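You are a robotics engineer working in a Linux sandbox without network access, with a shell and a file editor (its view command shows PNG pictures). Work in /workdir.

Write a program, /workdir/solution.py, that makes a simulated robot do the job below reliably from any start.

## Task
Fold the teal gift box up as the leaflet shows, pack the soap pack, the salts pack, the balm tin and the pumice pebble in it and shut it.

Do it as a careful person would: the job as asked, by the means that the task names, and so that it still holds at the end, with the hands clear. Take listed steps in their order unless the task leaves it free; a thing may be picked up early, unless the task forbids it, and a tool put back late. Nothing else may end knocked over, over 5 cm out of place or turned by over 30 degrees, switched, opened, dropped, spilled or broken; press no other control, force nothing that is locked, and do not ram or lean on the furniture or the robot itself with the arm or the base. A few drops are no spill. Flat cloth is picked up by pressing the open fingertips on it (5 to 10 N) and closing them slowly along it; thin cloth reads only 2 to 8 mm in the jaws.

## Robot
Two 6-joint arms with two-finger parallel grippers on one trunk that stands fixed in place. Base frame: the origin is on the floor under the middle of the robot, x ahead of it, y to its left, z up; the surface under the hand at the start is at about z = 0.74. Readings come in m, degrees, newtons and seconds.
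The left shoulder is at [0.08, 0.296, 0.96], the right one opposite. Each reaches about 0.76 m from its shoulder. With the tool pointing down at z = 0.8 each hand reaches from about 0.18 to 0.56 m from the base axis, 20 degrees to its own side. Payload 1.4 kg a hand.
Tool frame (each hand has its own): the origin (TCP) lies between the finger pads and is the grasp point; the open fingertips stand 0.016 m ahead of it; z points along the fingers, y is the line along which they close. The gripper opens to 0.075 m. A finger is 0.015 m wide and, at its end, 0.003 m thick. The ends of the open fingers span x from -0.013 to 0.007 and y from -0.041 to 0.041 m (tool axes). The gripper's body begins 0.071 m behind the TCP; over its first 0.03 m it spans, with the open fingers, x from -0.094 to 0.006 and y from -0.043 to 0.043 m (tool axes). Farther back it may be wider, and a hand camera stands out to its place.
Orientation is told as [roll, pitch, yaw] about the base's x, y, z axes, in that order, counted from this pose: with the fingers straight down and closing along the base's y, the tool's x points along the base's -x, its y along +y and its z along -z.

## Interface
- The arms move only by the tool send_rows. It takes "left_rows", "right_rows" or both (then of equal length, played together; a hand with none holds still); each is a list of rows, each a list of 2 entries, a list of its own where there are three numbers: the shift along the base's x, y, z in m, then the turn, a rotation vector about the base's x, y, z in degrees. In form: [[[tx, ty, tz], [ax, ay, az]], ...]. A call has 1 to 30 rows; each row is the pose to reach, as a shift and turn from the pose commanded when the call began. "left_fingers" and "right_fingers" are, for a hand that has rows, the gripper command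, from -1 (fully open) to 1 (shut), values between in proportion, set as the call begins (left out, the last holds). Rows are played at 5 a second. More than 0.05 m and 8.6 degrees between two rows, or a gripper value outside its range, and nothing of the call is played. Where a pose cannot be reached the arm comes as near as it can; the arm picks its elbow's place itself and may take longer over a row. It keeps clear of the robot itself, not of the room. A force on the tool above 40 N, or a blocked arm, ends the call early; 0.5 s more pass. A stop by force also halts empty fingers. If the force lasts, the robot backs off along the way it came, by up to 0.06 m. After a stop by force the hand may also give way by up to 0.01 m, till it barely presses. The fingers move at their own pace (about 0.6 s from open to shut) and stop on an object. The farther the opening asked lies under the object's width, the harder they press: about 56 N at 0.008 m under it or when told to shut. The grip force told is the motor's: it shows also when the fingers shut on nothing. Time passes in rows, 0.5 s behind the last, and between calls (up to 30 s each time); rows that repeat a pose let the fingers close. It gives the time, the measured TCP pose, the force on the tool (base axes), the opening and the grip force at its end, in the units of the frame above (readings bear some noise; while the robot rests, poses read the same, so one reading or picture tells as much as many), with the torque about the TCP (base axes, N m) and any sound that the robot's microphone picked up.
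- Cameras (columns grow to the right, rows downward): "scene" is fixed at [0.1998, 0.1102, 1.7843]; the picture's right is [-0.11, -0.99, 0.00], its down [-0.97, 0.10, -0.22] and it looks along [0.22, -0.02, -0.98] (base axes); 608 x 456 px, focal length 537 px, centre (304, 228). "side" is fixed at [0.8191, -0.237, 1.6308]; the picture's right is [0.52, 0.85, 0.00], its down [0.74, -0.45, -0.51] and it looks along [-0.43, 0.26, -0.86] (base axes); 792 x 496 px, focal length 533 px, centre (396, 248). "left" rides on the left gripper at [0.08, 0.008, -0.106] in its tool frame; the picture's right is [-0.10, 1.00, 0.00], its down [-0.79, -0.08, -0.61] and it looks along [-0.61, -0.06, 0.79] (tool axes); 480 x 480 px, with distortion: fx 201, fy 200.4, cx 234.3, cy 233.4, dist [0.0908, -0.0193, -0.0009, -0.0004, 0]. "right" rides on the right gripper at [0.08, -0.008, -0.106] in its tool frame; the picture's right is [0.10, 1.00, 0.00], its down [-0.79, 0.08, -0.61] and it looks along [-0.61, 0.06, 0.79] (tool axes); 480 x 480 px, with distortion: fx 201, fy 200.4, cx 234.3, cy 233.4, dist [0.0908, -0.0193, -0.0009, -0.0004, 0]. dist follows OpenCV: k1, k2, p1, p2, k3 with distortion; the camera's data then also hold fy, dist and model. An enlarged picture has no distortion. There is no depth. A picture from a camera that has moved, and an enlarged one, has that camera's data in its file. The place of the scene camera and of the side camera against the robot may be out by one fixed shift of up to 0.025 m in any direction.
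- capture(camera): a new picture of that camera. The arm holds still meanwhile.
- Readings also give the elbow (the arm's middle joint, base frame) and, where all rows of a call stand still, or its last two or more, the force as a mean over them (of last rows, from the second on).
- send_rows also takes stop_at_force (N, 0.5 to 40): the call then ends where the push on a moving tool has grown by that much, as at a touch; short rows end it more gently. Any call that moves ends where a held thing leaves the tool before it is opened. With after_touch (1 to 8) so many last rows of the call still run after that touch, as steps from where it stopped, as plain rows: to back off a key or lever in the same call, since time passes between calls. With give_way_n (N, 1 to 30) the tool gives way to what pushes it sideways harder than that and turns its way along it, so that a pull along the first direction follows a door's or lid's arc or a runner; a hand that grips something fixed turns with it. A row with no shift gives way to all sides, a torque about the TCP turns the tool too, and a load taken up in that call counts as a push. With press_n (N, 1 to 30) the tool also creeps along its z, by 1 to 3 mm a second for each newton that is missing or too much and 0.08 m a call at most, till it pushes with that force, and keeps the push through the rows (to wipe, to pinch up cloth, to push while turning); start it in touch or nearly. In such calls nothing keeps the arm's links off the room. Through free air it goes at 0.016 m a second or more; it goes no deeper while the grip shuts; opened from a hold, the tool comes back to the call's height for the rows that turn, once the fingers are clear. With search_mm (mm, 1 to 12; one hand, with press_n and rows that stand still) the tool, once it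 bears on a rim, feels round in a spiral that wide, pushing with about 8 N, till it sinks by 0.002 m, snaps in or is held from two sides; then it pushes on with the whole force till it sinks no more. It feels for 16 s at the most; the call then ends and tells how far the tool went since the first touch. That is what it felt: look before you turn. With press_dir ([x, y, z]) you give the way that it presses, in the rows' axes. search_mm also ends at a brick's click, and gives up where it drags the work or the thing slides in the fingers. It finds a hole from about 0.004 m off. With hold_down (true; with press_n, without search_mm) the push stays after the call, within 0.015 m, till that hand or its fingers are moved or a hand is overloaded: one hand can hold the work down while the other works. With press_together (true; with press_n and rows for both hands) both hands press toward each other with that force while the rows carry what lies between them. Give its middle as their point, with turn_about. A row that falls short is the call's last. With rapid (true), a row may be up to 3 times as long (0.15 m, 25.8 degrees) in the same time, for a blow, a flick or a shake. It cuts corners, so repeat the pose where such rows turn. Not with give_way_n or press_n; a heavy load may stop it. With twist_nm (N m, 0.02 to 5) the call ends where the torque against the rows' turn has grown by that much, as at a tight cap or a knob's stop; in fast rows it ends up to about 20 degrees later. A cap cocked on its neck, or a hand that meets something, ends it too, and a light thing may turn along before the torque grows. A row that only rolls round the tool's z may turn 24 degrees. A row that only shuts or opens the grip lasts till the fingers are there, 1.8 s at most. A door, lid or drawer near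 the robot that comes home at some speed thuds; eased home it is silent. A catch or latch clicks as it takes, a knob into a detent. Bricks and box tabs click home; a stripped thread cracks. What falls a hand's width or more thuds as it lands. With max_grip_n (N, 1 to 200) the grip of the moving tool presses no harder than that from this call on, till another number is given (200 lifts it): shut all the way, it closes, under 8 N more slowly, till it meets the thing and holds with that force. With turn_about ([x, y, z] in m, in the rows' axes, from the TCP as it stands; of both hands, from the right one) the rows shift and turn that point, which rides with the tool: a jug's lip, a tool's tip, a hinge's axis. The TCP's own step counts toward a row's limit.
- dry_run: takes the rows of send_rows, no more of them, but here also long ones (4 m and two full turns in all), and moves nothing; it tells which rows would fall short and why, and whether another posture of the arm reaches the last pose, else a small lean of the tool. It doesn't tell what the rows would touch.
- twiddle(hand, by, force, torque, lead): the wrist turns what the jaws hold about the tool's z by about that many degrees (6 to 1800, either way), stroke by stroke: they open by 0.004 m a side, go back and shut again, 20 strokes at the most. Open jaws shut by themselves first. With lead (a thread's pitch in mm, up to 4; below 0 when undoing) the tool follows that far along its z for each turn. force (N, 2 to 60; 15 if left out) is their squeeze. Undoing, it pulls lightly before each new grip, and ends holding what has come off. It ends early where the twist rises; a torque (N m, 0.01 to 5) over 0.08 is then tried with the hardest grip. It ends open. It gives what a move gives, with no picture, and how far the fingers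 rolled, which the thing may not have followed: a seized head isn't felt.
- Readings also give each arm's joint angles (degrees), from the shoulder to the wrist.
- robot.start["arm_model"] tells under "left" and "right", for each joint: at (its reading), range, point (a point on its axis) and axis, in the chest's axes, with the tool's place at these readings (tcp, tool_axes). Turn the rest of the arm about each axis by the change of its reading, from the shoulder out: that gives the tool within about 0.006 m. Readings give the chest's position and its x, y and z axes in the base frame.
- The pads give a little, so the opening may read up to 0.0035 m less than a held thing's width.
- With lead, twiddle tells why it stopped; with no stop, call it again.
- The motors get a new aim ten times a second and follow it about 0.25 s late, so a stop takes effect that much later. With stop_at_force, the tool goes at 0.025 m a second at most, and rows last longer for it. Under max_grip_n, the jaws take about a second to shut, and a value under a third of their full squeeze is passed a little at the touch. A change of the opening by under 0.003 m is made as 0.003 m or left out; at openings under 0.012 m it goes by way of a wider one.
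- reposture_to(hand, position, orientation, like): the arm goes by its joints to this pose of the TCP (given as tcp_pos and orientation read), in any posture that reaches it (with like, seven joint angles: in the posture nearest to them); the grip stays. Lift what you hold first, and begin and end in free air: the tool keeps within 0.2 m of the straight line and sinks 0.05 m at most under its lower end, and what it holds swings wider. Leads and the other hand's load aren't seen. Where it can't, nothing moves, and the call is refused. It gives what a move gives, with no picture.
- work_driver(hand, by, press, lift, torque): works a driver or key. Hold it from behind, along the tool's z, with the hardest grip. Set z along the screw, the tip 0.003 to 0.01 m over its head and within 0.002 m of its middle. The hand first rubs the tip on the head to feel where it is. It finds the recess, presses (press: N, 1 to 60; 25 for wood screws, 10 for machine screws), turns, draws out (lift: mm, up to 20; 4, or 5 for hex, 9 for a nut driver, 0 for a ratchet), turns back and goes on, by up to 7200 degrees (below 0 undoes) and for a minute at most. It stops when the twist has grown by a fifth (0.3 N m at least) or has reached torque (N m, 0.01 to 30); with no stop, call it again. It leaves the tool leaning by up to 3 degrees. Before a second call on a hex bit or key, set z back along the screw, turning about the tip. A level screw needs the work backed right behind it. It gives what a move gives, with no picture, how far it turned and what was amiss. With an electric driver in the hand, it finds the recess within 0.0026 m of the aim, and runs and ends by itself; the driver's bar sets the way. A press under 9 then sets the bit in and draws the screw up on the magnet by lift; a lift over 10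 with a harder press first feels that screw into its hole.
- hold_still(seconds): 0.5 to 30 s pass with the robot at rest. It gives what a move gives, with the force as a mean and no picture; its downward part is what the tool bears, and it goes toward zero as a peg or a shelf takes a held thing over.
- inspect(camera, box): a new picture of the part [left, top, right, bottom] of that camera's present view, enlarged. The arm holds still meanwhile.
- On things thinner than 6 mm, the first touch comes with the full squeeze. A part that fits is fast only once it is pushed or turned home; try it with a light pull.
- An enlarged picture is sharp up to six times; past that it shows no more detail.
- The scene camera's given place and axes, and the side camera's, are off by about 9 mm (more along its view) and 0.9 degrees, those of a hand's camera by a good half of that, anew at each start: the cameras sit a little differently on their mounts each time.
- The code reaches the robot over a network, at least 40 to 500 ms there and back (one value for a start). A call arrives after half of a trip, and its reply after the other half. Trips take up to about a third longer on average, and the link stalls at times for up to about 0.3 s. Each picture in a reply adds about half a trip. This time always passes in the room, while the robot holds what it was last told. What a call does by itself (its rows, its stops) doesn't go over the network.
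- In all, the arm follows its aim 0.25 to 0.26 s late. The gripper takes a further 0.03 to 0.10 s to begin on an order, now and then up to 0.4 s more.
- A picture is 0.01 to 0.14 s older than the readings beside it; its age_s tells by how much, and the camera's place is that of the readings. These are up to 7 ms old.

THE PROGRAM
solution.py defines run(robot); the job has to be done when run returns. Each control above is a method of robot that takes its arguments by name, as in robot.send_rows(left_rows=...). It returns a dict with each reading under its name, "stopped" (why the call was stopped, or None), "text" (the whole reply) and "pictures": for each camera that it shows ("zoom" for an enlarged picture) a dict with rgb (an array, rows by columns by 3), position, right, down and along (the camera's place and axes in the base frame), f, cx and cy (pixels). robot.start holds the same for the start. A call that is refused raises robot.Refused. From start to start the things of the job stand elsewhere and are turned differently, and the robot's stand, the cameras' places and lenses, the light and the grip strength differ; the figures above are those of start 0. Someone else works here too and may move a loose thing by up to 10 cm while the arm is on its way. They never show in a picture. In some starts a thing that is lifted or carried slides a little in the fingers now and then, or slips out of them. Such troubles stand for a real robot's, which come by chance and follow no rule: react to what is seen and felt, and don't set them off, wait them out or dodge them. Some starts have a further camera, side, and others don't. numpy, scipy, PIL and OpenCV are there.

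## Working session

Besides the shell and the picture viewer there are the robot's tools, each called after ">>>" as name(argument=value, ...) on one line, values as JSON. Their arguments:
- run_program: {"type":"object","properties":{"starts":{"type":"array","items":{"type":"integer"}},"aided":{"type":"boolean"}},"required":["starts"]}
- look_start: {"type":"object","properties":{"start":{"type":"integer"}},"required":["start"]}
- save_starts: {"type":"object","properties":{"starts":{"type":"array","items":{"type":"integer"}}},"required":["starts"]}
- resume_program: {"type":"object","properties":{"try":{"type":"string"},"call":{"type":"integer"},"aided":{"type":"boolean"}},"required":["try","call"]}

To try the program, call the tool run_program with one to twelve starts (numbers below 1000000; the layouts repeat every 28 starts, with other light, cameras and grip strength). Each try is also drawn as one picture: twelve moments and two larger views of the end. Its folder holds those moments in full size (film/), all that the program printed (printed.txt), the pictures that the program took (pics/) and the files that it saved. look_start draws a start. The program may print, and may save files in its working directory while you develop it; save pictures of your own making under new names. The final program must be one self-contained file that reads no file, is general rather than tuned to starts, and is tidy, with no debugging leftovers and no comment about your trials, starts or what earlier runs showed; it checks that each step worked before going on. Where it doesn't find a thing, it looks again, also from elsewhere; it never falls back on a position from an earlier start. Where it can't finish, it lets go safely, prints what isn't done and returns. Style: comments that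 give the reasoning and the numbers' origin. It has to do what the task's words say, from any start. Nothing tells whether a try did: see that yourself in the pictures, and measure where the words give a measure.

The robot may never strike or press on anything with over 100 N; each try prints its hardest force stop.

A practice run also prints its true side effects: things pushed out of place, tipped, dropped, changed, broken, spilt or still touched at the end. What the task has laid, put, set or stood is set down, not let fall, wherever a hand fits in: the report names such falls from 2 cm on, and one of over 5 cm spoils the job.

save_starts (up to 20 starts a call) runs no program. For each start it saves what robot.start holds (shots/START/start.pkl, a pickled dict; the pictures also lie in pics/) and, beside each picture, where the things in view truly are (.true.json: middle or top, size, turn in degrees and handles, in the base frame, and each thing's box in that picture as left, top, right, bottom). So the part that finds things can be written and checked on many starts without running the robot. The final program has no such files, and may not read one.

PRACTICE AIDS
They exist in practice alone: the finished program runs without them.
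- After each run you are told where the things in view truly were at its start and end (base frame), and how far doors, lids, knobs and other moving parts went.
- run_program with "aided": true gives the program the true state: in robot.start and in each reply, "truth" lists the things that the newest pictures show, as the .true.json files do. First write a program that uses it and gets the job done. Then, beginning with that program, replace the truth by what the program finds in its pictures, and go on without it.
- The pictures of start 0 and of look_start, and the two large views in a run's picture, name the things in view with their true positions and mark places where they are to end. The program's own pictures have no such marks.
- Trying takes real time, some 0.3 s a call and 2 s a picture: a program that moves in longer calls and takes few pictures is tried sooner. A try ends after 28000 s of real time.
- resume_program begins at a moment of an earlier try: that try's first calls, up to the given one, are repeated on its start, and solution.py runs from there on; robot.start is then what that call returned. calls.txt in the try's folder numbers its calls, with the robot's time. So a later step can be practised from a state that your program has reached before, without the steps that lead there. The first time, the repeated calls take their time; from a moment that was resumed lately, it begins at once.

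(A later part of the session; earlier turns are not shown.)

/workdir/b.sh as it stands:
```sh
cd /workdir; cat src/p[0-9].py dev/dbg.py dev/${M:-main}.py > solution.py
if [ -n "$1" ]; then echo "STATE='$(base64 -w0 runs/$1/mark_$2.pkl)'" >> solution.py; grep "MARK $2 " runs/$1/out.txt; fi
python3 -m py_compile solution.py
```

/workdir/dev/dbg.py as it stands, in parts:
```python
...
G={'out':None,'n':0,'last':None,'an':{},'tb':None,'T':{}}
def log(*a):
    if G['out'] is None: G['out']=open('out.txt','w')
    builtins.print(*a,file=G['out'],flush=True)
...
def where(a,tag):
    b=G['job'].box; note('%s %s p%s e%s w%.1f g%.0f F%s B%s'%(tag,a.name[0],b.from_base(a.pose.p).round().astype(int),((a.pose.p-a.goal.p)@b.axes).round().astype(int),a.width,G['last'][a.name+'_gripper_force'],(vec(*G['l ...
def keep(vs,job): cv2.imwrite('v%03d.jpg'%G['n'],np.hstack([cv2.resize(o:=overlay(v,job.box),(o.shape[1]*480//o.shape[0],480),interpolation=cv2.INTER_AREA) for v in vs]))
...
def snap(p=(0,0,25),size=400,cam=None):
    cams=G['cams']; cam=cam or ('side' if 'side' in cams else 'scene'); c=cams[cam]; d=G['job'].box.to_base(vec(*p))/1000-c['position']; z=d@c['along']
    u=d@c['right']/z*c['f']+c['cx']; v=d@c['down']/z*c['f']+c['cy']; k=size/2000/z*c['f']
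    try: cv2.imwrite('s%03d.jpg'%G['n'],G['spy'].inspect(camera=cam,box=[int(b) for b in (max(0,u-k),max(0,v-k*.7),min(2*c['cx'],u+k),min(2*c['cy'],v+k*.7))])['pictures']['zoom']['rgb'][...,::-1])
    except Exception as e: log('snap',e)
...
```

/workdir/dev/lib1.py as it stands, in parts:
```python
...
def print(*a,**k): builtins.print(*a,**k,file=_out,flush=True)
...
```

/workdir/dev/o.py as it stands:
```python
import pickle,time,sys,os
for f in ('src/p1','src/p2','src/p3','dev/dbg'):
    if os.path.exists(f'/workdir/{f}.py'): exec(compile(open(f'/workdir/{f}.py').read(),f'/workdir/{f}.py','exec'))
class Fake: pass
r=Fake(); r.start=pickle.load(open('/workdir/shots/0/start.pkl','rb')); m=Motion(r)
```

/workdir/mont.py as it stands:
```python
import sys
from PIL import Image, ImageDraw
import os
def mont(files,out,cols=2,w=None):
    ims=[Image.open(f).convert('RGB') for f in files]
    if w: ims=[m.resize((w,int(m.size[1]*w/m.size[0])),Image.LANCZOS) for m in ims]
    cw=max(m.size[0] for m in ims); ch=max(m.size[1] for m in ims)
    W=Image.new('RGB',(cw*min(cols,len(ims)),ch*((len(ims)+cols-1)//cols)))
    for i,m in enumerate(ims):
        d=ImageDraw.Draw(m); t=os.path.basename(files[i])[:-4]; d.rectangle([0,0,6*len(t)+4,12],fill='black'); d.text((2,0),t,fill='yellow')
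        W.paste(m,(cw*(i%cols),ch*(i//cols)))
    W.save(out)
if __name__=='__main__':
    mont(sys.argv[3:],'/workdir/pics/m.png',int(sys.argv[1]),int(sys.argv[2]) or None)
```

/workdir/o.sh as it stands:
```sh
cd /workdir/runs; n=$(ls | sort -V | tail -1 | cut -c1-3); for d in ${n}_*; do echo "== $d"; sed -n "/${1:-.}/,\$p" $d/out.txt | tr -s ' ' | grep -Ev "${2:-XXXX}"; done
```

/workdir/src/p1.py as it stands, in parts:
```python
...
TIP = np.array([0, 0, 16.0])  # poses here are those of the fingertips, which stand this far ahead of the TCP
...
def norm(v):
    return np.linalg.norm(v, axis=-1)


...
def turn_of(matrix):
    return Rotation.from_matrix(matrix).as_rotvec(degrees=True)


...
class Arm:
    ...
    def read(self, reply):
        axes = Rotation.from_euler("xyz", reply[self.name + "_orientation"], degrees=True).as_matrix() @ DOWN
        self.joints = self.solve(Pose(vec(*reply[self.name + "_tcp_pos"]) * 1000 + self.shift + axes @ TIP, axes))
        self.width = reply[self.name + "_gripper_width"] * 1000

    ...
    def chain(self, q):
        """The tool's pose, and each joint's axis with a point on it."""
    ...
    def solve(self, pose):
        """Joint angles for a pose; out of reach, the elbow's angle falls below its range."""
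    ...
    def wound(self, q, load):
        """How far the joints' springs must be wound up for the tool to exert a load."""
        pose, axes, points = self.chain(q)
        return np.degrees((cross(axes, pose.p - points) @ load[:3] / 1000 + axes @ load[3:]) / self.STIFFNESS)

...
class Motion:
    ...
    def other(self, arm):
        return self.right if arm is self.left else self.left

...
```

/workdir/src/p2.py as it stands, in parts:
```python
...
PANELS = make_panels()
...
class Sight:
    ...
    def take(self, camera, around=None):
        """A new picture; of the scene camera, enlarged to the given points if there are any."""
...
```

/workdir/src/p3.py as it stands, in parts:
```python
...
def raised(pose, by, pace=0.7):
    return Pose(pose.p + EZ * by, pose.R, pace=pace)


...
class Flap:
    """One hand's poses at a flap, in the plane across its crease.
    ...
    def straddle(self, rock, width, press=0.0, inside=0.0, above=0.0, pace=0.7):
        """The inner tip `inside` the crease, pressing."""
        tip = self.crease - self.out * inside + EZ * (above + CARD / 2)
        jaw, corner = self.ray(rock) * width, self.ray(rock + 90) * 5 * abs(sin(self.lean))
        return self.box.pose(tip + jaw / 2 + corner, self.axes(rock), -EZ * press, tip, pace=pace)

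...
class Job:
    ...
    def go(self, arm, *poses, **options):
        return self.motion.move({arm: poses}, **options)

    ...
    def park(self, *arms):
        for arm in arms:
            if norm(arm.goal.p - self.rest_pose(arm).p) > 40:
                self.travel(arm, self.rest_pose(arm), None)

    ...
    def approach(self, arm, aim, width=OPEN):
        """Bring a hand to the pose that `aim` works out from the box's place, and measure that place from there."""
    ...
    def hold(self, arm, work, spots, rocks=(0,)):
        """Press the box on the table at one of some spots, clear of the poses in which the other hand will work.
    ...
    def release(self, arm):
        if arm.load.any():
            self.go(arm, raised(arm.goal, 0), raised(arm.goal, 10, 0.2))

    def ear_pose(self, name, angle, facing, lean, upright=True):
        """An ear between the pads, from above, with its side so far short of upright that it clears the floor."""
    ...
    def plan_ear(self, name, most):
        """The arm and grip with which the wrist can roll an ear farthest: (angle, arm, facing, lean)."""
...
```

>>> run_program(starts=[0,15,22], aided=true)

```text
start 0: the program ran to its end; ended at 343 s after 162 calls; force stops 0; side effects: gift box is still touched; picture: runs/045_start0/film.png
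truly, at the start (base frame, m): teal gift box middle [0.386, 0.062, 0.741], turned -159.0 degrees; soap pack middle [0.326, 0.433, 0.751], turned -120.0 degrees; teal gift box inside top [0.387, 0.061, 0.743], turned -159.0 degrees; salts pack middle [0.531, -0.302, 0.751], turned -141.0 degrees; balm tin middle [0.316, -0.292, 0.75], turned 1.0 degrees; pumice pebble middle [0.446, 0.416, 0.751], turned 67.0 degrees; teal gift box inner wall middle [0.325, 0.221, 0.741], turned to 0.0 degrees (shut 90.0, open 0.0); teal gift box right back ear middle [0.311, -0.091, 0.741], turned to 0.0 degrees (shut 90.0, open 0.0); teal gift box wall top middle [0.335, 0.196, 0.741], turned to -0.0 degrees (shut 90.0, open 0.0); teal gift box front wall middle [0.344, 0.17, 0.741], turned to -0.0 degrees (shut 90.0, open 0.0); teal gift box right lid wing middle [0.361, -0.194, 0.741], turned to 0.0 degrees (shut 90.0, open 0.0); teal gift box back wall middle [0.428, -0.046, 0.741], turned to -0.0 degrees (shut 90.0, open 0.0); teal gift box right side middle [0.269, 0.017, 0.741], turned to 0.0 degrees (shut 90.0, open 0.0); teal gift box left front ear middle [0.461, 0.217, 0.741], turned to -0.0 degrees (shut 90.0, open 0.0); teal gift box right front ear middle [0.227, 0.126, 0.741], turned to -0.0 degrees (shut 90.0, open 0.0); teal gift box lid middle [0.468, -0.149, 0.741], turned to 0.0 degrees (shut 90.0, open 0.0)
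truly, at the end (base frame, m): teal gift box middle [0.38, -0.027, 0.742], turned -121.0 degrees; soap pack middle [0.326, 0.433, 0.751], turned -120.0 degrees; teal gift box inside top [0.382, -0.028, 0.743], turned -121.0 degrees; salts pack middle [0.594, -0.36, 0.751], turned -132.0 degrees; balm tin middle [0.312, -0.298, 0.75], turned 1.0 degrees; pumice pebble middle [0.446, 0.416, 0.751], turned 67.0 degrees; teal gift box front wall middle [0.281, 0.033, 0.742], turned to 0.1 degrees (shut 90.0, open 0.0); teal gift box wall top middle [0.258, 0.047, 0.743], turned to 19.1 degrees (shut 90.0, open 0.0); teal gift box inner wall middle [0.239, 0.059, 0.758], turned to 17.0 degrees (shut 90.0, open 0.0); teal gift box left front ear middle [0.34, 0.133, 0.761], turned to -1.4 degrees (shut 90.0, open 0.0); teal gift box right front ear middle [0.22, -0.065, 0.761], turned to 0.4 degrees (shut 90.0, open 0.0); teal gift box left side middle [0.44, 0.072, 0.761], turned to 54.3 degrees (shut 90.0, open 0.0); teal gift box right side middle [0.32, -0.126, 0.761], turned to 52.3 degrees (shut 90.0, open 0.0); teal gift box back wall middle [0.479, -0.087, 0.742], turned to -0.0 degrees (shut 90.0, open 0.0); teal gift box left back ear middle [0.538, 0.011, 0.761], turned to 1.1 degrees (shut 90.0, open 0.0); teal gift box right back ear middle [0.419, -0.186, 0.761], turned to 0.9 degrees (shut 90.0, open 0.0)
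truly, parts that move: teal gift box inner wall turns from 90 (shut) to 0 (open) degrees: 0 at the start, -0.1 to 40.7 on the way, 17 at the end; teal gift box right back ear turns from 90 (shut) to 0 (open) degrees: 0 at the start, 0 to 2.4 on the way, 0.9 at the end; teal gift box wall top turns from 90 (shut) to 0 (open) degrees: -0 at the start, -0 to 40 on the way, 19.1 at the end; teal gift box front wall turns from 90 (shut) to 0 (open) degrees: -0 at the start, -2.1 to 8.3 on the way, 0.1 at the end; teal gift box right lid wing turns from 90 (shut) to 0 (open) degrees: 0 at the start, 0 to 0.4 on the way, 0.1 at the end; teal gift box back wall turns from 90 (shut) to 0 (open) degrees: -0 at the start, -2.3 to 4.7 on the way, -0 at the end; teal gift box right side turns from 90 (shut) to 0 (open) degrees: 0 at the start, 0 to 127.1 on the way, 52.3 at the end; teal gift box left front ear turns from 90 (shut) to 0 (open) degrees: -0 at the start, -3.1 to 5.3 on the way, -1.4 at the end

start 15: the program ran to its end; ended at 250 s after 143 calls; force stops 2, the hardest at 49 N; side effects: none; picture: runs/045_start15/film.png
truly, at the start (base frame, m): teal gift box middle [0.51, 0.094, 0.741], turned -163.0 degrees; soap pack middle [0.426, 0.345, 0.751], turned 59.0 degrees; teal gift box inside top [0.511, 0.092, 0.743], turned -163.0 degrees; salts pack middle [0.568, -0.415, 0.751], turned 105.0 degrees; balm tin middle [0.445, -0.423, 0.75], turned -173.0 degrees; pumice pebble middle [0.581, 0.342, 0.751], turned -160.0 degrees; teal gift box inner wall middle [0.46, 0.256, 0.741], turned to 0.0 degrees (shut 90.0, open 0.0); teal gift box right front ear middle [0.356, 0.169, 0.741], turned to -0.0 degrees (shut 90.0, open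 0.0); teal gift box wall top middle [0.468, 0.23, 0.741], turned to -0.0 degrees (shut 90.0, open 0.0); teal gift box front wall middle [0.476, 0.204, 0.741], turned to -0.0 degrees (shut 90.0, open 0.0); teal gift box right lid wing middle [0.468, -0.16, 0.741], turned to 0.0 degrees (shut 90.0, open 0.0)
truly, at the end (base frame, m): teal gift box middle [0.472, 0.03, 0.742], turned 177.0 degrees; soap pack middle [0.426, 0.345, 0.751], turned 59.0 degrees; teal gift box inside top [0.472, 0.028, 0.743], turned 177.0 degrees; salts pack middle [0.568, -0.415, 0.751], turned 105.0 degrees; balm tin middle [0.445, -0.423, 0.75], turned -173.0 degrees; pumice pebble middle [0.581, 0.342, 0.751], turned -160.0 degrees; teal gift box right front ear middle [0.352, 0.154, 0.742], turned to -0.0 degrees (shut 90.0, open 0.0); teal gift box right side middle [0.346, 0.036, 0.742], turned to 0.6 degrees (shut 90.0, open 0.0); teal gift box front wall middle [0.478, 0.146, 0.742], turned to 0.0 degrees (shut 90.0, open 0.0); teal gift box wall top middle [0.479, 0.173, 0.743], turned to 19.5 degrees (shut 90.0, open 0.0); teal gift box inner wall middle [0.48, 0.197, 0.755], turned to 10.0 degrees (shut 90.0, open 0.0); teal gift box right back ear middle [0.341, -0.079, 0.742], turned to 1.2 degrees (shut 90.0, open 0.0); teal gift box back wall middle [0.466, -0.085, 0.741], turned to -0.0 degrees (shut 90.0, open 0.0); teal gift box left front ear middle [0.589, 0.142, 0.764], turned to -1.4 degrees (shut 90.0, open 0.0); teal gift box left side middle [0.582, 0.025, 0.764], turned to 68.4 degrees (shut 90.0, open 0.0); teal gift box right lid wing middle [0.345, -0.193, 0.742], turned to 0.4 degrees (shut 90.0, open 0.0)
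truly, parts that move: teal gift box inner wall turns from 90 (shut) to 0 (open) degrees: 0 at the start, -0.3 to 30.4 on the way, 10 at the end; teal gift box right front ear turns from 90 (shut) to 0 (open) degrees: -0 at the start, -0 to -0 on the way, -0 at the end; teal gift box wall top turns from 90 (shut) to 0 (open) degrees: -0 at the start, -0 to 49.3 on the way, 19.5 at the end; teal gift box front wall turns from 90 (shut) to 0 (open) degrees: -0 at the start, -0.1 to 8.7 on the way, 0 at the end; teal gift box right lid wing turns from 90 (shut) to 0 (open) degrees: 0 at the start, 0 to 0.5 on the way, 0.4 at the end; teal gift box right side turns from 90 (shut) to 0 (open) degrees: 0 at the start, 0 to 0.7 on the way, 0.6 at the end; teal gift box right back ear turns from 90 (shut) to 0 (open) degrees: 0 at the start, 0 to 1.3 on the way, 1.2 at the end; teal gift box left front ear turns from 90 (shut) to 0 (open) degrees: -0 at the start, -2.5 to 0.1 on the way, -1.4 at the end

start 22: the program ran to its end; ended at 282 s after 155 calls; force stops 0; side effects: none; picture: runs/045_start22/film.png
truly, at the start (base frame, m): teal gift box middle [0.43, 0.069, 0.741], turned -173.0 degrees; soap pack middle [0.377, 0.339, 0.751], turned -71.0 degrees; teal gift box inside top [0.43, 0.067, 0.743], turned -173.0 degrees; salts pack middle [0.491, -0.369, 0.751], turned -45.0 degrees; balm tin middle [0.377, -0.358, 0.75], turned -64.0 degrees; pumice pebble middle [0.473, 0.397, 0.751], turned 128.0 degrees; teal gift box right front ear middle [0.29, 0.169, 0.741], turned to -0.0 degrees (shut 90.0, open 0.0); teal gift box right side middle [0.305, 0.053, 0.741], turned to 0.0 degrees (shut 90.0, open 0.0); teal gift box front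 wall middle [0.415, 0.184, 0.741], turned to -0.0 degrees (shut 90.0, open 0.0); teal gift box wall top middle [0.411, 0.211, 0.741], turned to -0.0 degrees (shut 90.0, open 0.0); teal gift box right back ear middle [0.32, -0.061, 0.741], turned to 0.0 degrees (shut 90.0, open 0.0); teal gift box inner wall middle [0.408, 0.238, 0.741], turned to 0.0 degrees (shut 90.0, open 0.0); teal gift box right lid wing middle [0.344, -0.173, 0.741], turned to 0.0 degrees (shut 90.0, open 0.0); teal gift box back wall middle [0.445, -0.046, 0.741], turned to -0.0 degrees (shut 90.0, open 0.0); teal gift box left front ear middle [0.539, 0.202, 0.741], turned to -0.0 degrees (shut 90.0, open 0.0); teal gift box lid middle [0.459, -0.155, 0.741], turned to 0.0 degrees (shut 90.0, open 0.0)
truly, at the end (base frame, m): teal gift box middle [0.477, 0.069, 0.742], turned 168.0 degrees; soap pack middle [0.377, 0.339, 0.751], turned -71.0 degrees; teal gift box inside top [0.477, 0.068, 0.743], turned 168.0 degrees; salts pack middle [0.491, -0.369, 0.751], turned -45.0 degrees; balm tin middle [0.377, -0.358, 0.75], turned -64.0 degrees; pumice pebble middle [0.473, 0.397, 0.751], turned 128.0 degrees; teal gift box right side middle [0.369, 0.092, 0.764], turned to 69.3 degrees (shut 90.0, open 0.0); teal gift box right front ear middle [0.393, 0.207, 0.764], turned to -1.4 degrees (shut 90.0, open 0.0); teal gift box front wall middle [0.501, 0.183, 0.742], turned to 0.9 degrees (shut 90.0, open 0.0); teal gift box right back ear middle [0.346, -0.021, 0.764], turned to 0.1 degrees (shut 90.0, open 0.0); teal gift box wall top middle [0.507, 0.209, 0.743], turned to 15.3 degrees (shut 90.0, open 0.0); teal gift box inner wall middle [0.511, 0.23, 0.759], turned to 22.6 degrees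 (shut 90.0, open 0.0); teal gift box back wall middle [0.453, -0.044, 0.742], turned to 0.0 degrees (shut 90.0, open 0.0); teal gift box left side middle [0.585, 0.047, 0.764], turned to 68.0 degrees (shut 90.0, open 0.0); teal gift box left front ear middle [0.61, 0.161, 0.764], turned to -1.1 degrees (shut 90.0, open 0.0); teal gift box left back ear middle [0.561, -0.066, 0.764], turned to 0.1 degrees (shut 90.0, open 0.0)
truly, parts that move: teal gift box right front ear turns from 90 (shut) to 0 (open) degrees: -0 at the start, -3.1 to 0.3 on the way, -1.4 at the end; teal gift box right side turns from 90 (shut) to 0 (open) degrees: 0 at the start, 0 to 132.8 on the way, 69.3 at the end; teal gift box front wall turns from 90 (shut) to 0 (open) degrees: -0 at the start, -1.3 to 7.8 on the way, 0.9 at the end; teal gift box wall top turns from 90 (shut) to 0 (open) degrees: -0 at the start, -0 to 34.7 on the way, 15.3 at the end; teal gift box right back ear turns from 90 (shut) to 0 (open) degrees: 0 at the start, 0 to 0.8 on the way, 0.1 at the end; teal gift box inner wall turns from 90 (shut) to 0 (open) degrees: 0 at the start, -0.1 to 47.4 on the way, 22.6 at the end; teal gift box right lid wing turns from 90 (shut) to 0 (open) degrees: 0 at the start, 0 to 0.2 on the way, 0.2 at the end; teal gift box back wall turns from 90 (shut) to 0 (open) degrees: -0 at the start, -1.9 to 0.2 on the way, 0 at the end
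```

```bash
cd /workdir && ./o.sh 'MARK b' 'carried|lost|free|flap in|down|pinch|rock|grasp' | cut -c1-110
```

```text
== 045_start0
MARK b 78 T160
78 flap near side left c[-101.5 50. ] f[0. 1.] lean 0 0..40 
108 over w2 g56 t38 I(-29 18) ns127/31 nfe-3/-0
MARK c 113 T232
113 ear far front ear left f1 lean 0 top 148 
113 hold right ((0, -220), 120, 0, 0) 20 
123 grip l p[106 127 32] e[ 3 -5 0] w2.2 g56 F[11 -3 0] B[ 5 -2 0] bw-2/0 fs88/69 ns?/67
 >> 124 row 24 (left): blocked
124 over l p[ -8 120 62] e[0 0 0] w22.1 g54 F[-2 2 3] B[-55 -47 28] fw3/0 wt25/0 bw5/0 l4/-0 fs50/69 ffe5/-0 n
130 LOST 0.03 iw?/37 fs54/69 ns52/67
134 ear B[ 6 -4 1] wt19/0 iw17/35 fs?/55 ns?/52
134 ear far front ear left f1 lean 0 top 138 
134 hold right ((0, -220), 60, 0, 0) 20 
143 grip l p[102 133 33] e[-1 1 1] w1.9 g56 F[ 5 -7 -2] B[ 3 -5 0] bw-2/0 fs87/54
144 over l p[48 75 33] e[0 0 0] w0.0 g44 F[-1 0 0] B[ 1 -54 22] iw?/36 fs51/54
150 LOST 0.09 iw17/36 fs54/54
154 ear B[ 6 -3 0] iw?/37 fs?/55 ns52/52
154 ear far front ear right f1 lean 0 top 148 
154 hold left ((0, 95), 300, -12, 0) -2 
 >> 159 left hand out of reach, : row 6 (row 6: the robot's body; short by 0.019 m and 4.0 degrees)
 >> 160 right hand out of reach, : row 1 (row 1: joint 4 at its end (1 is at the shoulder); short by 0.031 m a
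 >> 161 right hand out of reach, : row 19 (row 19: joint 4 at its end (1 is at the shoulder); short by 0.013 m
 >> 162 right hand out of reach, : row 4 (row 4: the other arm; short by 0.017 m and 2.0 degrees)
GIVEUP the right arm does not get to where it is needed
== 045_start15
MARK b 95 T188
95 flap near side left c[-101.5 50. ] f[-0. -1.] lean 24 -15..45 
 >> 99 row 8 (left): blocked (hand on something outside)
 >> 104 row 7 (left): blocked (hand on something outside)
 >> 109 row 7 (left): blocked (hand on something outside)
 >> 114 row 9 (left): blocked (hand on something outside)
 >> 119 row 7 (left): blocked (hand on something outside)
 >> 124 row 7 (left): blocked (hand on something outside)
 >> 129 row 9 (left): blocked (hand on something outside)
 >> 134 row 7 (left): 42 N 
 >> 139 row 6 (left): 49 N 
GIVEUP the near side does not come up from the table
== 045_start22
MARK b 96 T181
97 flap near side right c[-101.5 50. ] f[-0. -1.] lean -36 0..50 fs?/69
150 over w2 g52 t44 I(-17 24) ns133/31 nfe-3/0
MARK c 155 T281
GIVEUP the far front ear does not stay folded in
```

```bash
cd /workdir && cat > dev/m2.py <<'E'
def main(j):
    name='far front ear'; top,arm,facing,lean=j.plan_ear(name,148); P=lambda a,u=True:j.ear_pose(name,a,facing,lean,u)
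    j.hold(j.right,[P(0),P(70),P(140)],[(0,-220)]); where(j.right,'hold')
    j.approach(arm,lambda:raised(P(0,False),35),44); s=P(0,False)
    j.go(arm,raised(s,25),raised(s,0,.25)); j.go(arm,P(0),width=0,wait=3); where(arm,'grip'); snap((60,90,30),300)
    for a in(10,20,30,45,60):
        j.go(arm,P(a),wait=1); G['pr']={}; where(arm,'a%d dq%s'%(a,(arm.joints-arm.aim).round())); where(j.right,'')
        if a in(30,60): snap((60,90,30),300)
    keep([j.sight.take('left')],j)
E
M=m2 ./b.sh 045_start0 c; python3 - <<'E'
import numpy as np
np.set_printoptions(precision=2,suppress=True,linewidth=150)
for s in (0,15,22):
    L=[l.split() for l in open(f'/workdir/runs/045_start{s}/track.txt')]
    for side in (1,-1):
        A=np.array([l[1:] for l in L if l[0] in('travel','let_go','find_blank') and int(l[2])==side and float(l[3])==0],float)
        cm,er,se=A[:,9:15],A[:,15:21],A[:,21:27]; d=cm-er
        print(s,side,len(A),*['%.2f/%.2f(%.1f)'%(np.median(d[se[:,i]>.9,i]),np.median(d[se[:,i]<-.9,i]),er[:,i].std()) for i in range(6)])
E
```

```text
MARK c 113 T232
0 1 20 0.38/-0.26(0.3) 0.96/-1.19(0.5) 0.65/-1.19(0.5) 1.29/-0.88(0.6) 0.90/-0.47(0.4) 0.87/-0.73(0.4)
0 -1 9 -0.00/-0.07(0.7) 0.78/-1.23(3.3) 0.87/-1.38(8.9) -3.71/-0.88(5.0) -2.94/-0.71(4.3) 1.98/-1.99(1.1)
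15 1 11 0.38/-0.24(0.2) 0.75/-1.50(0.4) 0.75/-1.18(0.4) 1.86/-0.96(0.7) 0.77/-0.76(0.3) 1.52/-0.69(0.8)
15 -1 5 -0.02/-0.26(0.3) 0.94/-1.27(0.4) 0.80/-0.96(0.2) 0.77/-0.87(0.3) 0.46/nan(0.5) 1.08/-2.69(1.1)
22 1 12 0.24/-0.05(0.3) 0.95/-1.40(0.4) 0.34/-1.04(0.3) 1.24/-0.83(0.6) 0.93/-0.85(0.2) 0.85/-0.73(0.7)
22 -1 12 0.13/-0.31(0.4) 0.90/-1.31(0.8) 0.97/-1.17(0.6) 1.83/-0.76(0.7) 0.93/-0.81(0.4) 0.98/-0.76(0.8)
numpy/_core/fromnumeric.py:3860: RuntimeWarning: Mean of empty slice.
  return _methods._mean(a, axis=axis, dtype=dtype,
numpy/_core/_methods.py:144: RuntimeWarning: invalid value encountered in scalar divide
  ret = ret.dtype.type(ret / rcount)
```

>>> resume_program(try="045_start0", call=113, aided=true)

```text
start 0: the program ran to its end; ended at 265 s after 19 calls; force stops 0; side effects: gift box lid is still touched; gift box left front ear is still touched; picture: runs/046_start0/film.png
truly, at the start (base frame, m): teal gift box middle [0.386, 0.062, 0.741], turned -159.0 degrees; soap pack middle [0.326, 0.433, 0.751], turned -120.0 degrees; teal gift box inside top [0.387, 0.061, 0.743], turned -159.0 degrees; salts pack middle [0.531, -0.302, 0.751], turned -141.0 degrees; balm tin middle [0.316, -0.292, 0.75], turned 1.0 degrees; pumice pebble middle [0.446, 0.416, 0.751], turned 67.0 degrees; teal gift box inner wall middle [0.325, 0.221, 0.741], turned to 0.0 degrees (shut 90.0, open 0.0); teal gift box right back ear middle [0.311, -0.091, 0.741], turned to 0.0 degrees (shut 90.0, open 0.0); teal gift box wall top middle [0.335, 0.196, 0.741], turned to -0.0 degrees (shut 90.0, open 0.0); teal gift box front wall middle [0.344, 0.17, 0.741], turned to -0.0 degrees (shut 90.0, open 0.0); teal gift box right lid wing middle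 [0.361, -0.194, 0.741], turned to 0.0 degrees (shut 90.0, open 0.0); teal gift box back wall middle [0.428, -0.046, 0.741], turned to -0.0 degrees (shut 90.0, open 0.0); teal gift box right side middle [0.269, 0.017, 0.741], turned to 0.0 degrees (shut 90.0, open 0.0); teal gift box left front ear middle [0.461, 0.217, 0.741], turned to -0.0 degrees (shut 90.0, open 0.0); teal gift box right front ear middle [0.227, 0.126, 0.741], turned to -0.0 degrees (shut 90.0, open 0.0); teal gift box lid middle [0.468, -0.149, 0.741], turned to 0.0 degrees (shut 90.0, open 0.0)
truly, at the end (base frame, m): teal gift box middle [0.372, 0.068, 0.747], turned -169.0 degrees; soap pack middle [0.326, 0.433, 0.751], turned -120.0 degrees; teal gift box inside top [0.372, 0.066, 0.749], turned -169.0 degrees; salts pack middle [0.531, -0.306, 0.751], turned -145.0 degrees; balm tin middle [0.312, -0.298, 0.75], turned 1.0 degrees; pumice pebble middle [0.446, 0.416, 0.751], turned 67.0 degrees; teal gift box left front ear middle [0.457, 0.203, 0.777], turned to 3.2 degrees (shut 90.0, open 0.0); teal gift box lid middle [0.416, -0.154, 0.741], turned to 0.4 degrees (shut 90.0, open 0.0); teal gift box back wall middle [0.395, -0.045, 0.742], turned to 2.9 degrees (shut 90.0, open 0.0); teal gift box right lid wing middle [0.303, -0.179, 0.742], turned to 0.3 degrees (shut 90.0, open 0.0); teal gift box front wall middle [0.349, 0.181, 0.755], turned to 1.8 degrees (shut 90.0, open 0.0); teal gift box lid flap middle [0.437, -0.258, 0.742], turned to 0.1 degrees (shut 90.0, open 0.0); teal gift box wall top middle [0.344, 0.208, 0.758], turned to 18.7 degrees (shut 90.0, open 0.0); teal gift box inner wall middle [0.34, 0.228, 0.776], turned to 18.6 degrees (shut 90.0, open 0.0);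 teal gift box left side middle [0.481, 0.089, 0.769], turned to 66.5 degrees (shut 90.0, open 0.0); teal gift box left lid wing middle [0.53, -0.134, 0.742], turned to 0.7 degrees (shut 90.0, open 0.0)
truly, parts that move: teal gift box inner wall turns from 90 (shut) to 0 (open) degrees: 0 at the start, -0.1 to 40.7 on the way, 18.6 at the end; teal gift box right back ear turns from 90 (shut) to 0 (open) degrees: 0 at the start, 0 to 0.9 on the way, 0.5 at the end; teal gift box wall top turns from 90 (shut) to 0 (open) degrees: -0 at the start, -0 to 40 on the way, 18.7 at the end; teal gift box front wall turns from 90 (shut) to 0 (open) degrees: -0 at the start, -2.1 to 8.3 on the way, 1.8 at the end; teal gift box right lid wing turns from 90 (shut) to 0 (open) degrees: 0 at the start, 0 to 0.3 on the way, 0.3 at the end; teal gift box back wall turns from 90 (shut) to 0 (open) degrees: -0 at the start, -2 to 2.9 on the way, 2.9 at the end; teal gift box right side turns from 90 (shut) to 0 (open) degrees: 0 at the start, 0 to 127.1 on the way, 66.7 at the end; teal gift box left front ear turns from 90 (shut) to 0 (open) degrees: -0 at the start, -3.1 to 3.2 on the way, 3.2 at the end
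```

```bash
cd /workdir && ./o.sh | sed -E 's/(wt|iw|ns)[-0-9?]+\/[-0-9]+ ?//g' | cut -c1-140; d=$(ls -d runs/046*); python3 mont.py 2 700 $d/s*.jpg $(ls $d/v*.jpg | tail -1)
```

```text
== 046_start0
113 hold right ((0, -220), 120, 0, 0) 20 fs?/70 
118 hold r p[ -8 -219 1] e[-8 1 -3] w74.6 g0 F[-4 -2 21] B[ 5 -2 0] fs69/70 
123 grip l p[107 128 30] e[ 4 -5 -2] w2.2 g56 F[12 -3 0] B[ 6 -3 0] fs88/69 
125 a10 dq[-0. 0. -0. -1. 0. 6.] l p[104 128 30] e[ 9 -4 -2] w2.4 g56 F[11 0 0] B[ 6 -3 0] fs88/69 
125 r p[ -8 -219 0] e[-7 1 -4] w74.6 g0 F[-4 -2 20] B[ 6 -3 0] 
126 a20 dq[-0. -0. 0. -1. 1. 10.] l p[ 98 130 32] e[10 0 -1] w4.1 g56 F[11 1 -1] B[ 1 -3 2] fs86/69 
126 r p[ -7 -219 0] e[-6 1 -4] w74.9 g0 F[-3 -3 20] B[ 1 -3 2] 
127 a30 dq[-0. -0. 0. -1. 1. 12.] l p[ 92 130 33] e[12 4 1] w7.0 g56 F[8 2 0] B[-4 -3 3] fs81/69 
127 r p[ -8 -220 0] e[-7 1 -4] w74.9 g0 F[-2 -2 21] B[-4 -3 3] 
129 a45 dq[-0. -1. 1. 1. 2. 15.] l p[ 76 131 36] e[ 5 12 3] w11.0 g56 F[10 2 1] B[-16 -7 7] bw2/0 fs74/69 ffe3/-0 
129 r p[ -8 -221 0] e[-7 -1 -4] w74.9 g0 F[-2 -2 22] B[-16 -7 7] 
130 a60 dq[-0. -1. 1. 4. 3. 18.] l p[ 58 131 39] e[-6 21 6] w14.4 g56 F[7 5 3] B[-28 -14 11] bw3/0 fs67/69 ffe3/-0 
130 r p[ -5 -223 0] e[-4 -3 -4] w74.9 g0 F[-1 -4 21] B[-28 -14 11] 
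```

View /workdir/pics/m.png

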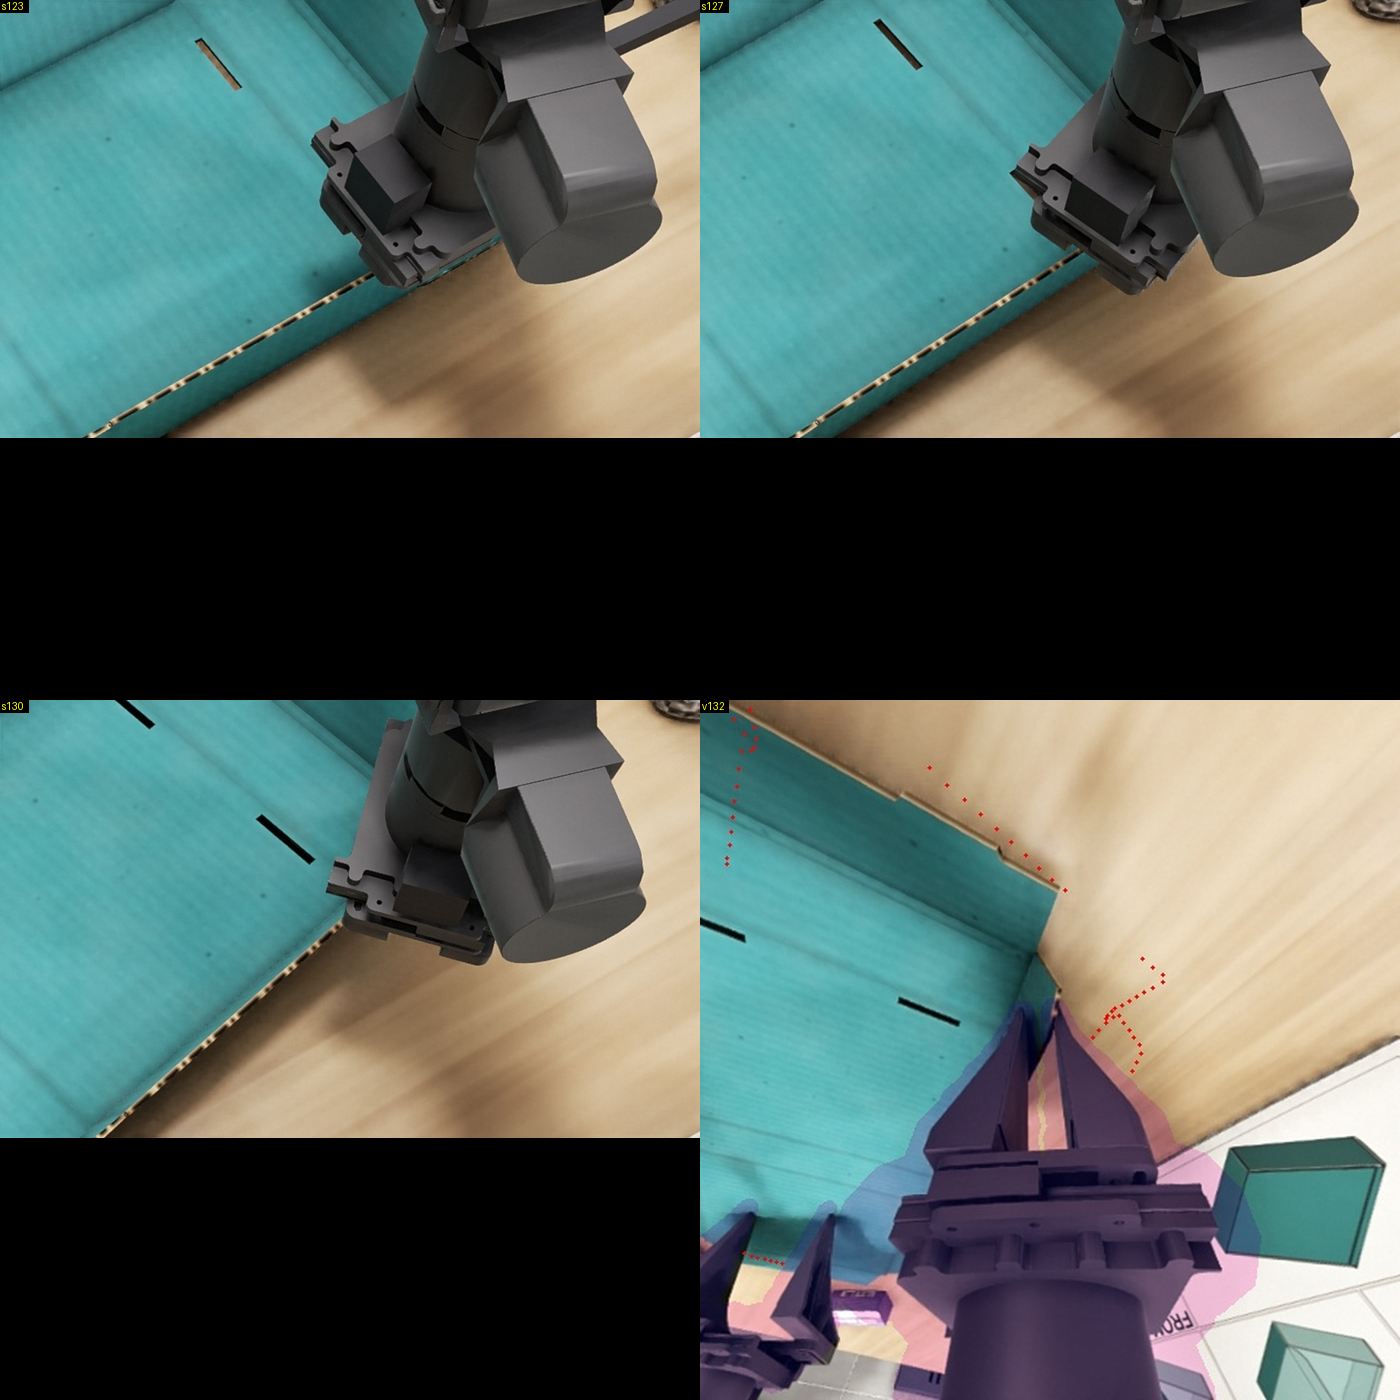

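```bash
cd /workdir
cat > dev/m2.py <<'E'
def main(j):
  for name in('far back ear','near back ear'):
    top,arm,facing,lean=j.plan_ear(name,157); P=lambda a,u=True:j.ear_pose(name,a,facing,lean,u); log(name,top,arm.name,facing,lean)
    if 'far' in name: j.hold(j.motion.other(arm),[P(0),P(70),P(140)],[(0,60)])
    else: j.release(j.left); j.release(j.right); j.park(j.motion.other(arm))
    j.approach(arm,lambda:raised(P(0,False),35),44); s=P(0,False)
    j.go(arm,raised(s,25),raised(s,0,.25)); j.go(arm,P(0),width=0,wait=3); where(arm,'grip'); b=0
    for a in(12,30,60,110,top):
        j.go(arm,*map(P,np.linspace(b,a,5)[1:]),wait=1); b=a; where(arm,'a%d dq%.1f'%(a,(arm.joints-arm.aim)[5]))
    j.go(arm,*map(P,np.linspace(top,85,6))); j.go(arm,raised(arm.pose,0),width=30,wait=1); j.go(arm,raised(arm.goal,40)); where(arm,'free')
E
M=m2 ./b.sh 045_start0 c; cat > /tmp/t.py <<'E'
exec(open('/workdir/dev/o.py').read()); j=Job(r)
for tag,place,n,arm,al,f,lean,rock,P,H in(('BLK',(400,90,0),'far side',j.left,50,-1,-12,-3,18,6),('mixed',(400,110,0),'far side',j.left,50,1,0,-3,18,6),('ok',(400,110,0),'far side',j.left,50,1,0,-3,24,0),('BLK',(440,100,0),'near side',j.left,50,-1,24,-15,20,0),('ok',(440,100,0),'near side',j.right,0,-1,-36,-20,20,0),('ok end',(400,110,0),'far side',j.left,50,1,0,55,20,0),('mixed end',(400,110,0),'far side',j.left,50,1,0,55,24,0)):
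    j.box.numbers[:3]=place; ax=PANELS[n].axis[1]; F=Flap(j.box,n,arm,al*ax,f*ax,lean); p=F.straddle(rock,60,P,12); p.load[:3]-=F.out*H
    q=arm.solve(p); c=arm.chain(q+arm.wound(q,p.load))[0]; print(tag,norm(c.p-c.R@TIP-p.p+p.R@TIP).round(),norm(turn_of(c.R@p.R.T)).round())
E
python3 /tmp/t.py; grep -A45 "flap near" runs/045_start22/out.txt | tr -s ' ' | cut -c1-52 | head -24 | tr '\n' '|'
```

```text
MARK c 113 T232
BLK 104.0 18.0
mixed 86.0 14.0
ok 79.0 5.0
BLK 97.0 22.0
ok 161.0 30.0
ok end 138.0 26.0
mixed end 165.0 31.0
97 flap near side right c[-101.5 50. ] f[-0. -1.] le|101 down w75 g0 t-3 I(-14 -10) fs69/70|102 pinch -3.5 slid 0 w69 g14 t-4 I(-14 -11) |103 pinch -4.7 slid 0 w69 g14 t-5 I(-14 -10) |104 pinch -5.9 slid -1 w69 g12 t-6 I(-15 -6) |110 down w75 g0 t-6 I(-12 -11) |111 pinch -6.4 slid 1 w64 g15 t-7 I(-11 -12) |112 pinch -8.3 slid 3 w64 g15 t-8 I(-9 -11) |113 pinch -9.5 slid 3 w64 g14 t-9 I(-9 -11) |114 rock w62 g10 t14 I(-13 -10) ns32/1|120 down w74 g0 t-3 I(-16 -2) ns13/13|121 pinch -2.9 slid 1 w63 g11 t-4 I(-15 -2) |122 rock w42 g14 t49 I(-5 1) ns59/13| >> 129 row 5 (right): lost|129 grasp w0 g40 t-1 I(1 24) ns24/28|133 free B[-1 -6 0] ns24/23|134 down w75 g0 t1 I(-17 -2) |135 pinch 0.0 slid 2 w62 g7 t0 I(-15 -2) |136 rock w41 g8 t49 I(-5 -0) ns71/23| >> 143 row 5 (right): lost|143 grasp w0 g40 t-0 I(0 31) ns32/34|147 free B[-2 -7 0] ns32/31|149 grasp w2 g52 t-2 I(-7 43) ns85/31|150 over w2 g52 t44 I(-17 24) ns133/31 nfe-3/0|
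```

>>> resume_program(try="045_start0", call=113, aided=true)

```text
start 0: the program ran to its end; ended at 302 s after 32 calls; force stops 0; side effects: none; picture: runs/047_start0/film.png
truly, at the start (base frame, m): teal gift box middle [0.386, 0.062, 0.741], turned -159.0 degrees; soap pack middle [0.326, 0.433, 0.751], turned -120.0 degrees; teal gift box inside top [0.387, 0.061, 0.743], turned -159.0 degrees; salts pack middle [0.531, -0.302, 0.751], turned -141.0 degrees; balm tin middle [0.316, -0.292, 0.75], turned 1.0 degrees; pumice pebble middle [0.446, 0.416, 0.751], turned 67.0 degrees; teal gift box inner wall middle [0.325, 0.221, 0.741], turned to 0.0 degrees (shut 90.0, open 0.0); teal gift box right back ear middle [0.311, -0.091, 0.741], turned to 0.0 degrees (shut 90.0, open 0.0); teal gift box wall top middle [0.335, 0.196, 0.741], turned to -0.0 degrees (shut 90.0, open 0.0); teal gift box front wall middle [0.344, 0.17, 0.741], turned to -0.0 degrees (shut 90.0, open 0.0); teal gift box right lid wing middle [0.361, -0.194, 0.741], turned to 0.0 degrees (shut 90.0, open 0.0); teal gift box back wall middle [0.428, -0.046, 0.741], turned to -0.0 degrees (shut 90.0, open 0.0); teal gift box right side middle [0.269, 0.017, 0.741], turned to 0.0 degrees (shut 90.0, open 0.0); teal gift box left front ear middle [0.461, 0.217, 0.741], turned to -0.0 degrees (shut 90.0, open 0.0); teal gift box right front ear middle [0.227, 0.126, 0.741], turned to -0.0 degrees (shut 90.0, open 0.0); teal gift box lid middle [0.468, -0.149, 0.741], turned to 0.0 degrees (shut 90.0, open 0.0)
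truly, at the end (base frame, m): teal gift box middle [0.376, 0.106, 0.742], turned -164.0 degrees; soap pack middle [0.326, 0.433, 0.751], turned -120.0 degrees; teal gift box inside top [0.377, 0.105, 0.743], turned -164.0 degrees; salts pack middle [0.531, -0.306, 0.751], turned -145.0 degrees; balm tin middle [0.312, -0.298, 0.75], turned 1.0 degrees; pumice pebble middle [0.446, 0.416, 0.751], turned 67.0 degrees; teal gift box right back ear middle [0.318, -0.011, 0.774], turned to 70.0 degrees (shut 90.0, open 0.0); teal gift box back wall middle [0.407, -0.005, 0.742], turned to -0.1 degrees (shut 90.0, open 0.0); teal gift box right side middle [0.269, 0.076, 0.764], turned to 66.9 degrees (shut 90.0, open 0.0); teal gift box right lid wing middle [0.327, -0.146, 0.742], turned to 0.3 degrees (shut 90.0, open 0.0); teal gift box lid middle [0.437, -0.112, 0.741], turned to 0.1 degrees (shut 90.0, open 0.0); teal gift box left back ear middle [0.488, 0.033, 0.773], turned to 63.5 degrees (shut 90.0, open 0.0); teal gift box left side middle [0.483, 0.136, 0.764], turned to 67.8 degrees (shut 90.0, open 0.0); teal gift box right front ear middle [0.237, 0.189, 0.763], turned to -1.3 degrees (shut 90.0, open 0.0); teal gift box front wall middle [0.345, 0.218, 0.742], turned to 0.9 degrees (shut 90.0, open 0.0); teal gift box left lid wing middle [0.55, -0.084, 0.742], turned to 0.7 degrees (shut 90.0, open 0.0)
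truly, parts that move: teal gift box inner wall turns from 90 (shut) to 0 (open) degrees: 0 at the start, 0 to 18.6 on the way, 18.6 at the end; teal gift box right back ear turns from 90 (shut) to 0 (open) degrees: 0 at the start, -1.3 to 141.3 on the way, 70 at the end; teal gift box wall top turns from 90 (shut) to 0 (open) degrees: -0 at the start, -0 to 18.7 on the way, 18.7 at the end; teal gift box front wall turns from 90 (shut) to 0 (open) degrees: -0 at the start, -0 to 1.2 on the way, 0.9 at the end; teal gift box right lid wing turns from 90 (shut) to 0 (open) degrees: 0 at the start, 0 to 0.3 on the way, 0.3 at the end; teal gift box back wall turns from 90 (shut) to 0 (open) degrees: -0 at the start, -1.5 to 2 on the way, -0.1 at the end; teal gift box right side turns from 90 (shut) to 0 (open) degrees: 0 at the start, 0 to 87.4 on the way, 66.9 at the end; teal gift box left front ear turns from 90 (shut) to 0 (open) degrees: -0 at the start, -1.2 to -0 on the way, -1.2 at the end
```

```bash
cd /workdir && ./o.sh | sed -E 's/(wt|iw)[-0-9?]+\/[-0-9]+ ?//g' | cut -c1-140
```

```text
== 047_start0
far back ear 125.59914032311443 right 1 -15
113 hold left ((0, 60), 30, 0, 0) -0 fs?/70 ns?/67
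122 grip r p[ 100 -128 21] e[ -2 4 -11] w2.2 g56 F[14 7 0] B[ 5 -3 0] fs89/70 ns67/67
123 a12 dq-0.6 r p[ 93 -128 21] e[ -1 4 -11] w2.2 g56 F[12 7 0] B[ 5 -3 0] fbe11/-0
124 a30 dq-0.8 r p[ 80 -123 21] e[ 0 3 -12] w2.2 g56 F[10 5 0] B[ 5 -3 0] fbe29/-0
125 a60 dq-0.6 r p[ 65 -108 21] e[ 0 2 -12] w2.2 g56 F[9 6 0] B[ 5 -3 0] fbe60/-0
126 a110 dq-0.8 r p[ 60 -73 21] e[ -1 0 -12] w2.2 g56 F[ -9 -10 0] B[ 5 -3 0] fs88/70 fbe110/-0
 >> 127 right hand out of reach, : row 3 (row 3: the other arm; short by 0.002 m and 3.0 degrees)
127 a125 dq0.0 r p[ 62 -67 21] e[0 0 0] w2.2 g56 F[-6 -6 -1] B[ 5 -3 0] fbe118/-0
 >> 128 right hand out of reach, : row 1 (row 1: the other arm; short by 0.003 m and 4.0 degrees)
 >> 130 right hand out of reach, : row 1 (row 1: the other arm; short by 0.038 m and 1.0 degrees)
130 free r p[ 58 -70 23] e[0 0 0] w30.0 g0 F[-9 -8 0] B[ 5 -3 0] fs70/70 fbe98/-0
near back ear 157.0 left -1 0
137 grip l p[-103 -117 31] e[1 1 0] w1.9 g56 F[-6 8 2] B[1 0 1] fbe64/-0 ns84/66
138 a12 dq0.2 l p[ -97 -119 31] e[ 1 -1 -1] w1.9 g56 F[-6 7 2] B[ 0 -1 2] nbe9/0
139 a30 dq0.2 l p[ -90 -116 33] e[-1 -2 0] w1.9 g56 F[-6 8 0] B[-23 17 14] nbe15/0
140 a60 dq0.5 l p[ -77 -107 34] e[ 1 -4 0] w1.9 g56 F[ 5 -9 -1] B[-26 17 15] ns86/66 nbe44/0
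141 a110 dq0.4 l p[-78 -76 34] e[-2 2 0] w1.9 g56 F[ 6 -6 0] B[-29 21 14] nbe94/0
142 a157 dq0.5 l p[-96 -58 36] e[-3 3 3] w2.2 g56 F[ 4 -4 0] B[-29 23 15] nbe141/0
145 free l p[-70 -93 77] e[ 5 -3 4] w30.0 g0 F[ 0 1 -2] B[-26 23 16] ns67/66 nbe70/0
```

```bash
cd /workdir
cat > dev/tr.py <<'E'
import numpy as np,sys
np.set_printoptions(precision=1,suppress=True,linewidth=200)
for l in open(f'/workdir/runs/{sys.argv[1]}/track.txt'):
    l=l.split(); a=np.array(l[1:],float)
    if int(sys.argv[2])<=a[0]<=int(sys.argv[3]): print(l[0][:6],l[1],'aim',a[4:7],'cmd',a[10:13],'err',a[16:19])
E
python3 dev/tr.py 047_start0 118 124; python3 dev/tr.py 047_start0 133 138; python3 dev/tr.py 045_start22 120 130
```

```text
travel 118 aim [68.1 34.5 72.3] cmd [-0.7  0.7 -1. ] err [-1.8  3.  -2.1]
main 121 aim [69.  40.1 65.8] cmd [ 1.3  0.7 -1. ] err [-0.9  2.7 -2.2]
main 122 aim [65.2 47.1 62.5] cmd [-1.7  0.7 -1. ] err [ 0.2  2.2 -2.7]
main 123 aim [61.1 55.2 55.8] cmd [-1.7  0.7 -1. ] err [ 0.9  1.  -2. ]
main 124 aim [57.  63.  48.8] cmd [-1.7  0.7 -1. ] err [ 1.5 -0.  -1.3]
travel 133 aim [42.2 83.4 50.5] cmd [ 1.3  0.7 -1. ] err [-0.1  0.5 -0.5]
main 136 aim [45.7 85.5 44.4] cmd [ 1.3  0.7 -1. ] err [-0.2  0.4 -0.5]
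main 137 aim [46.4 83.7 45.5] cmd [ 1.3 -0.9  1. ] err [-0.3  0.7 -0.7]
main 138 aim [47.5 81.3 46.7] cmd [ 1.3 -0.9  1. ] err [-0.   0.3 -0.7]
bite 120 aim [ 42.  105.1  -0.9] cmd [5.5 3.3 7.7] err [ 1.2 -1.8  2.2]
bite 121 aim [ 42.3 105.   -1.1] cmd [5.4 3.1 7.4] err [ 1.1 -1.8  2. ]
stroke 122 aim [71.6 53.5 53.9] cmd [ 5.2  0.9 -1. ] err [ 2.4 -5.6  3.6]
stroke 123 aim [71.6 53.5 53.9] cmd [ 2.3 -0.5  0.4] err [ 2.4 -5.8  4. ]
stroke 124 aim [71.6 53.5 53.9] cmd [ 1.3 -0.9  1. ] err [ 2.4 -6.3  6.3]
stroke 125 aim [69.2 53.6 56.3] cmd [-1.7 -0.6  1. ] err [ 2.5 -4.5  3.6]
seize 128 aim [ 42.1 103.1   2.3] cmd [ 1.3  0.7 -1. ] err [ 1.3 -1.8  1.3]
let_go 130 aim [41.7 97.8  9.5] cmd [-0.2 -0.1 -0. ] err [-0. -0.  0.]
```

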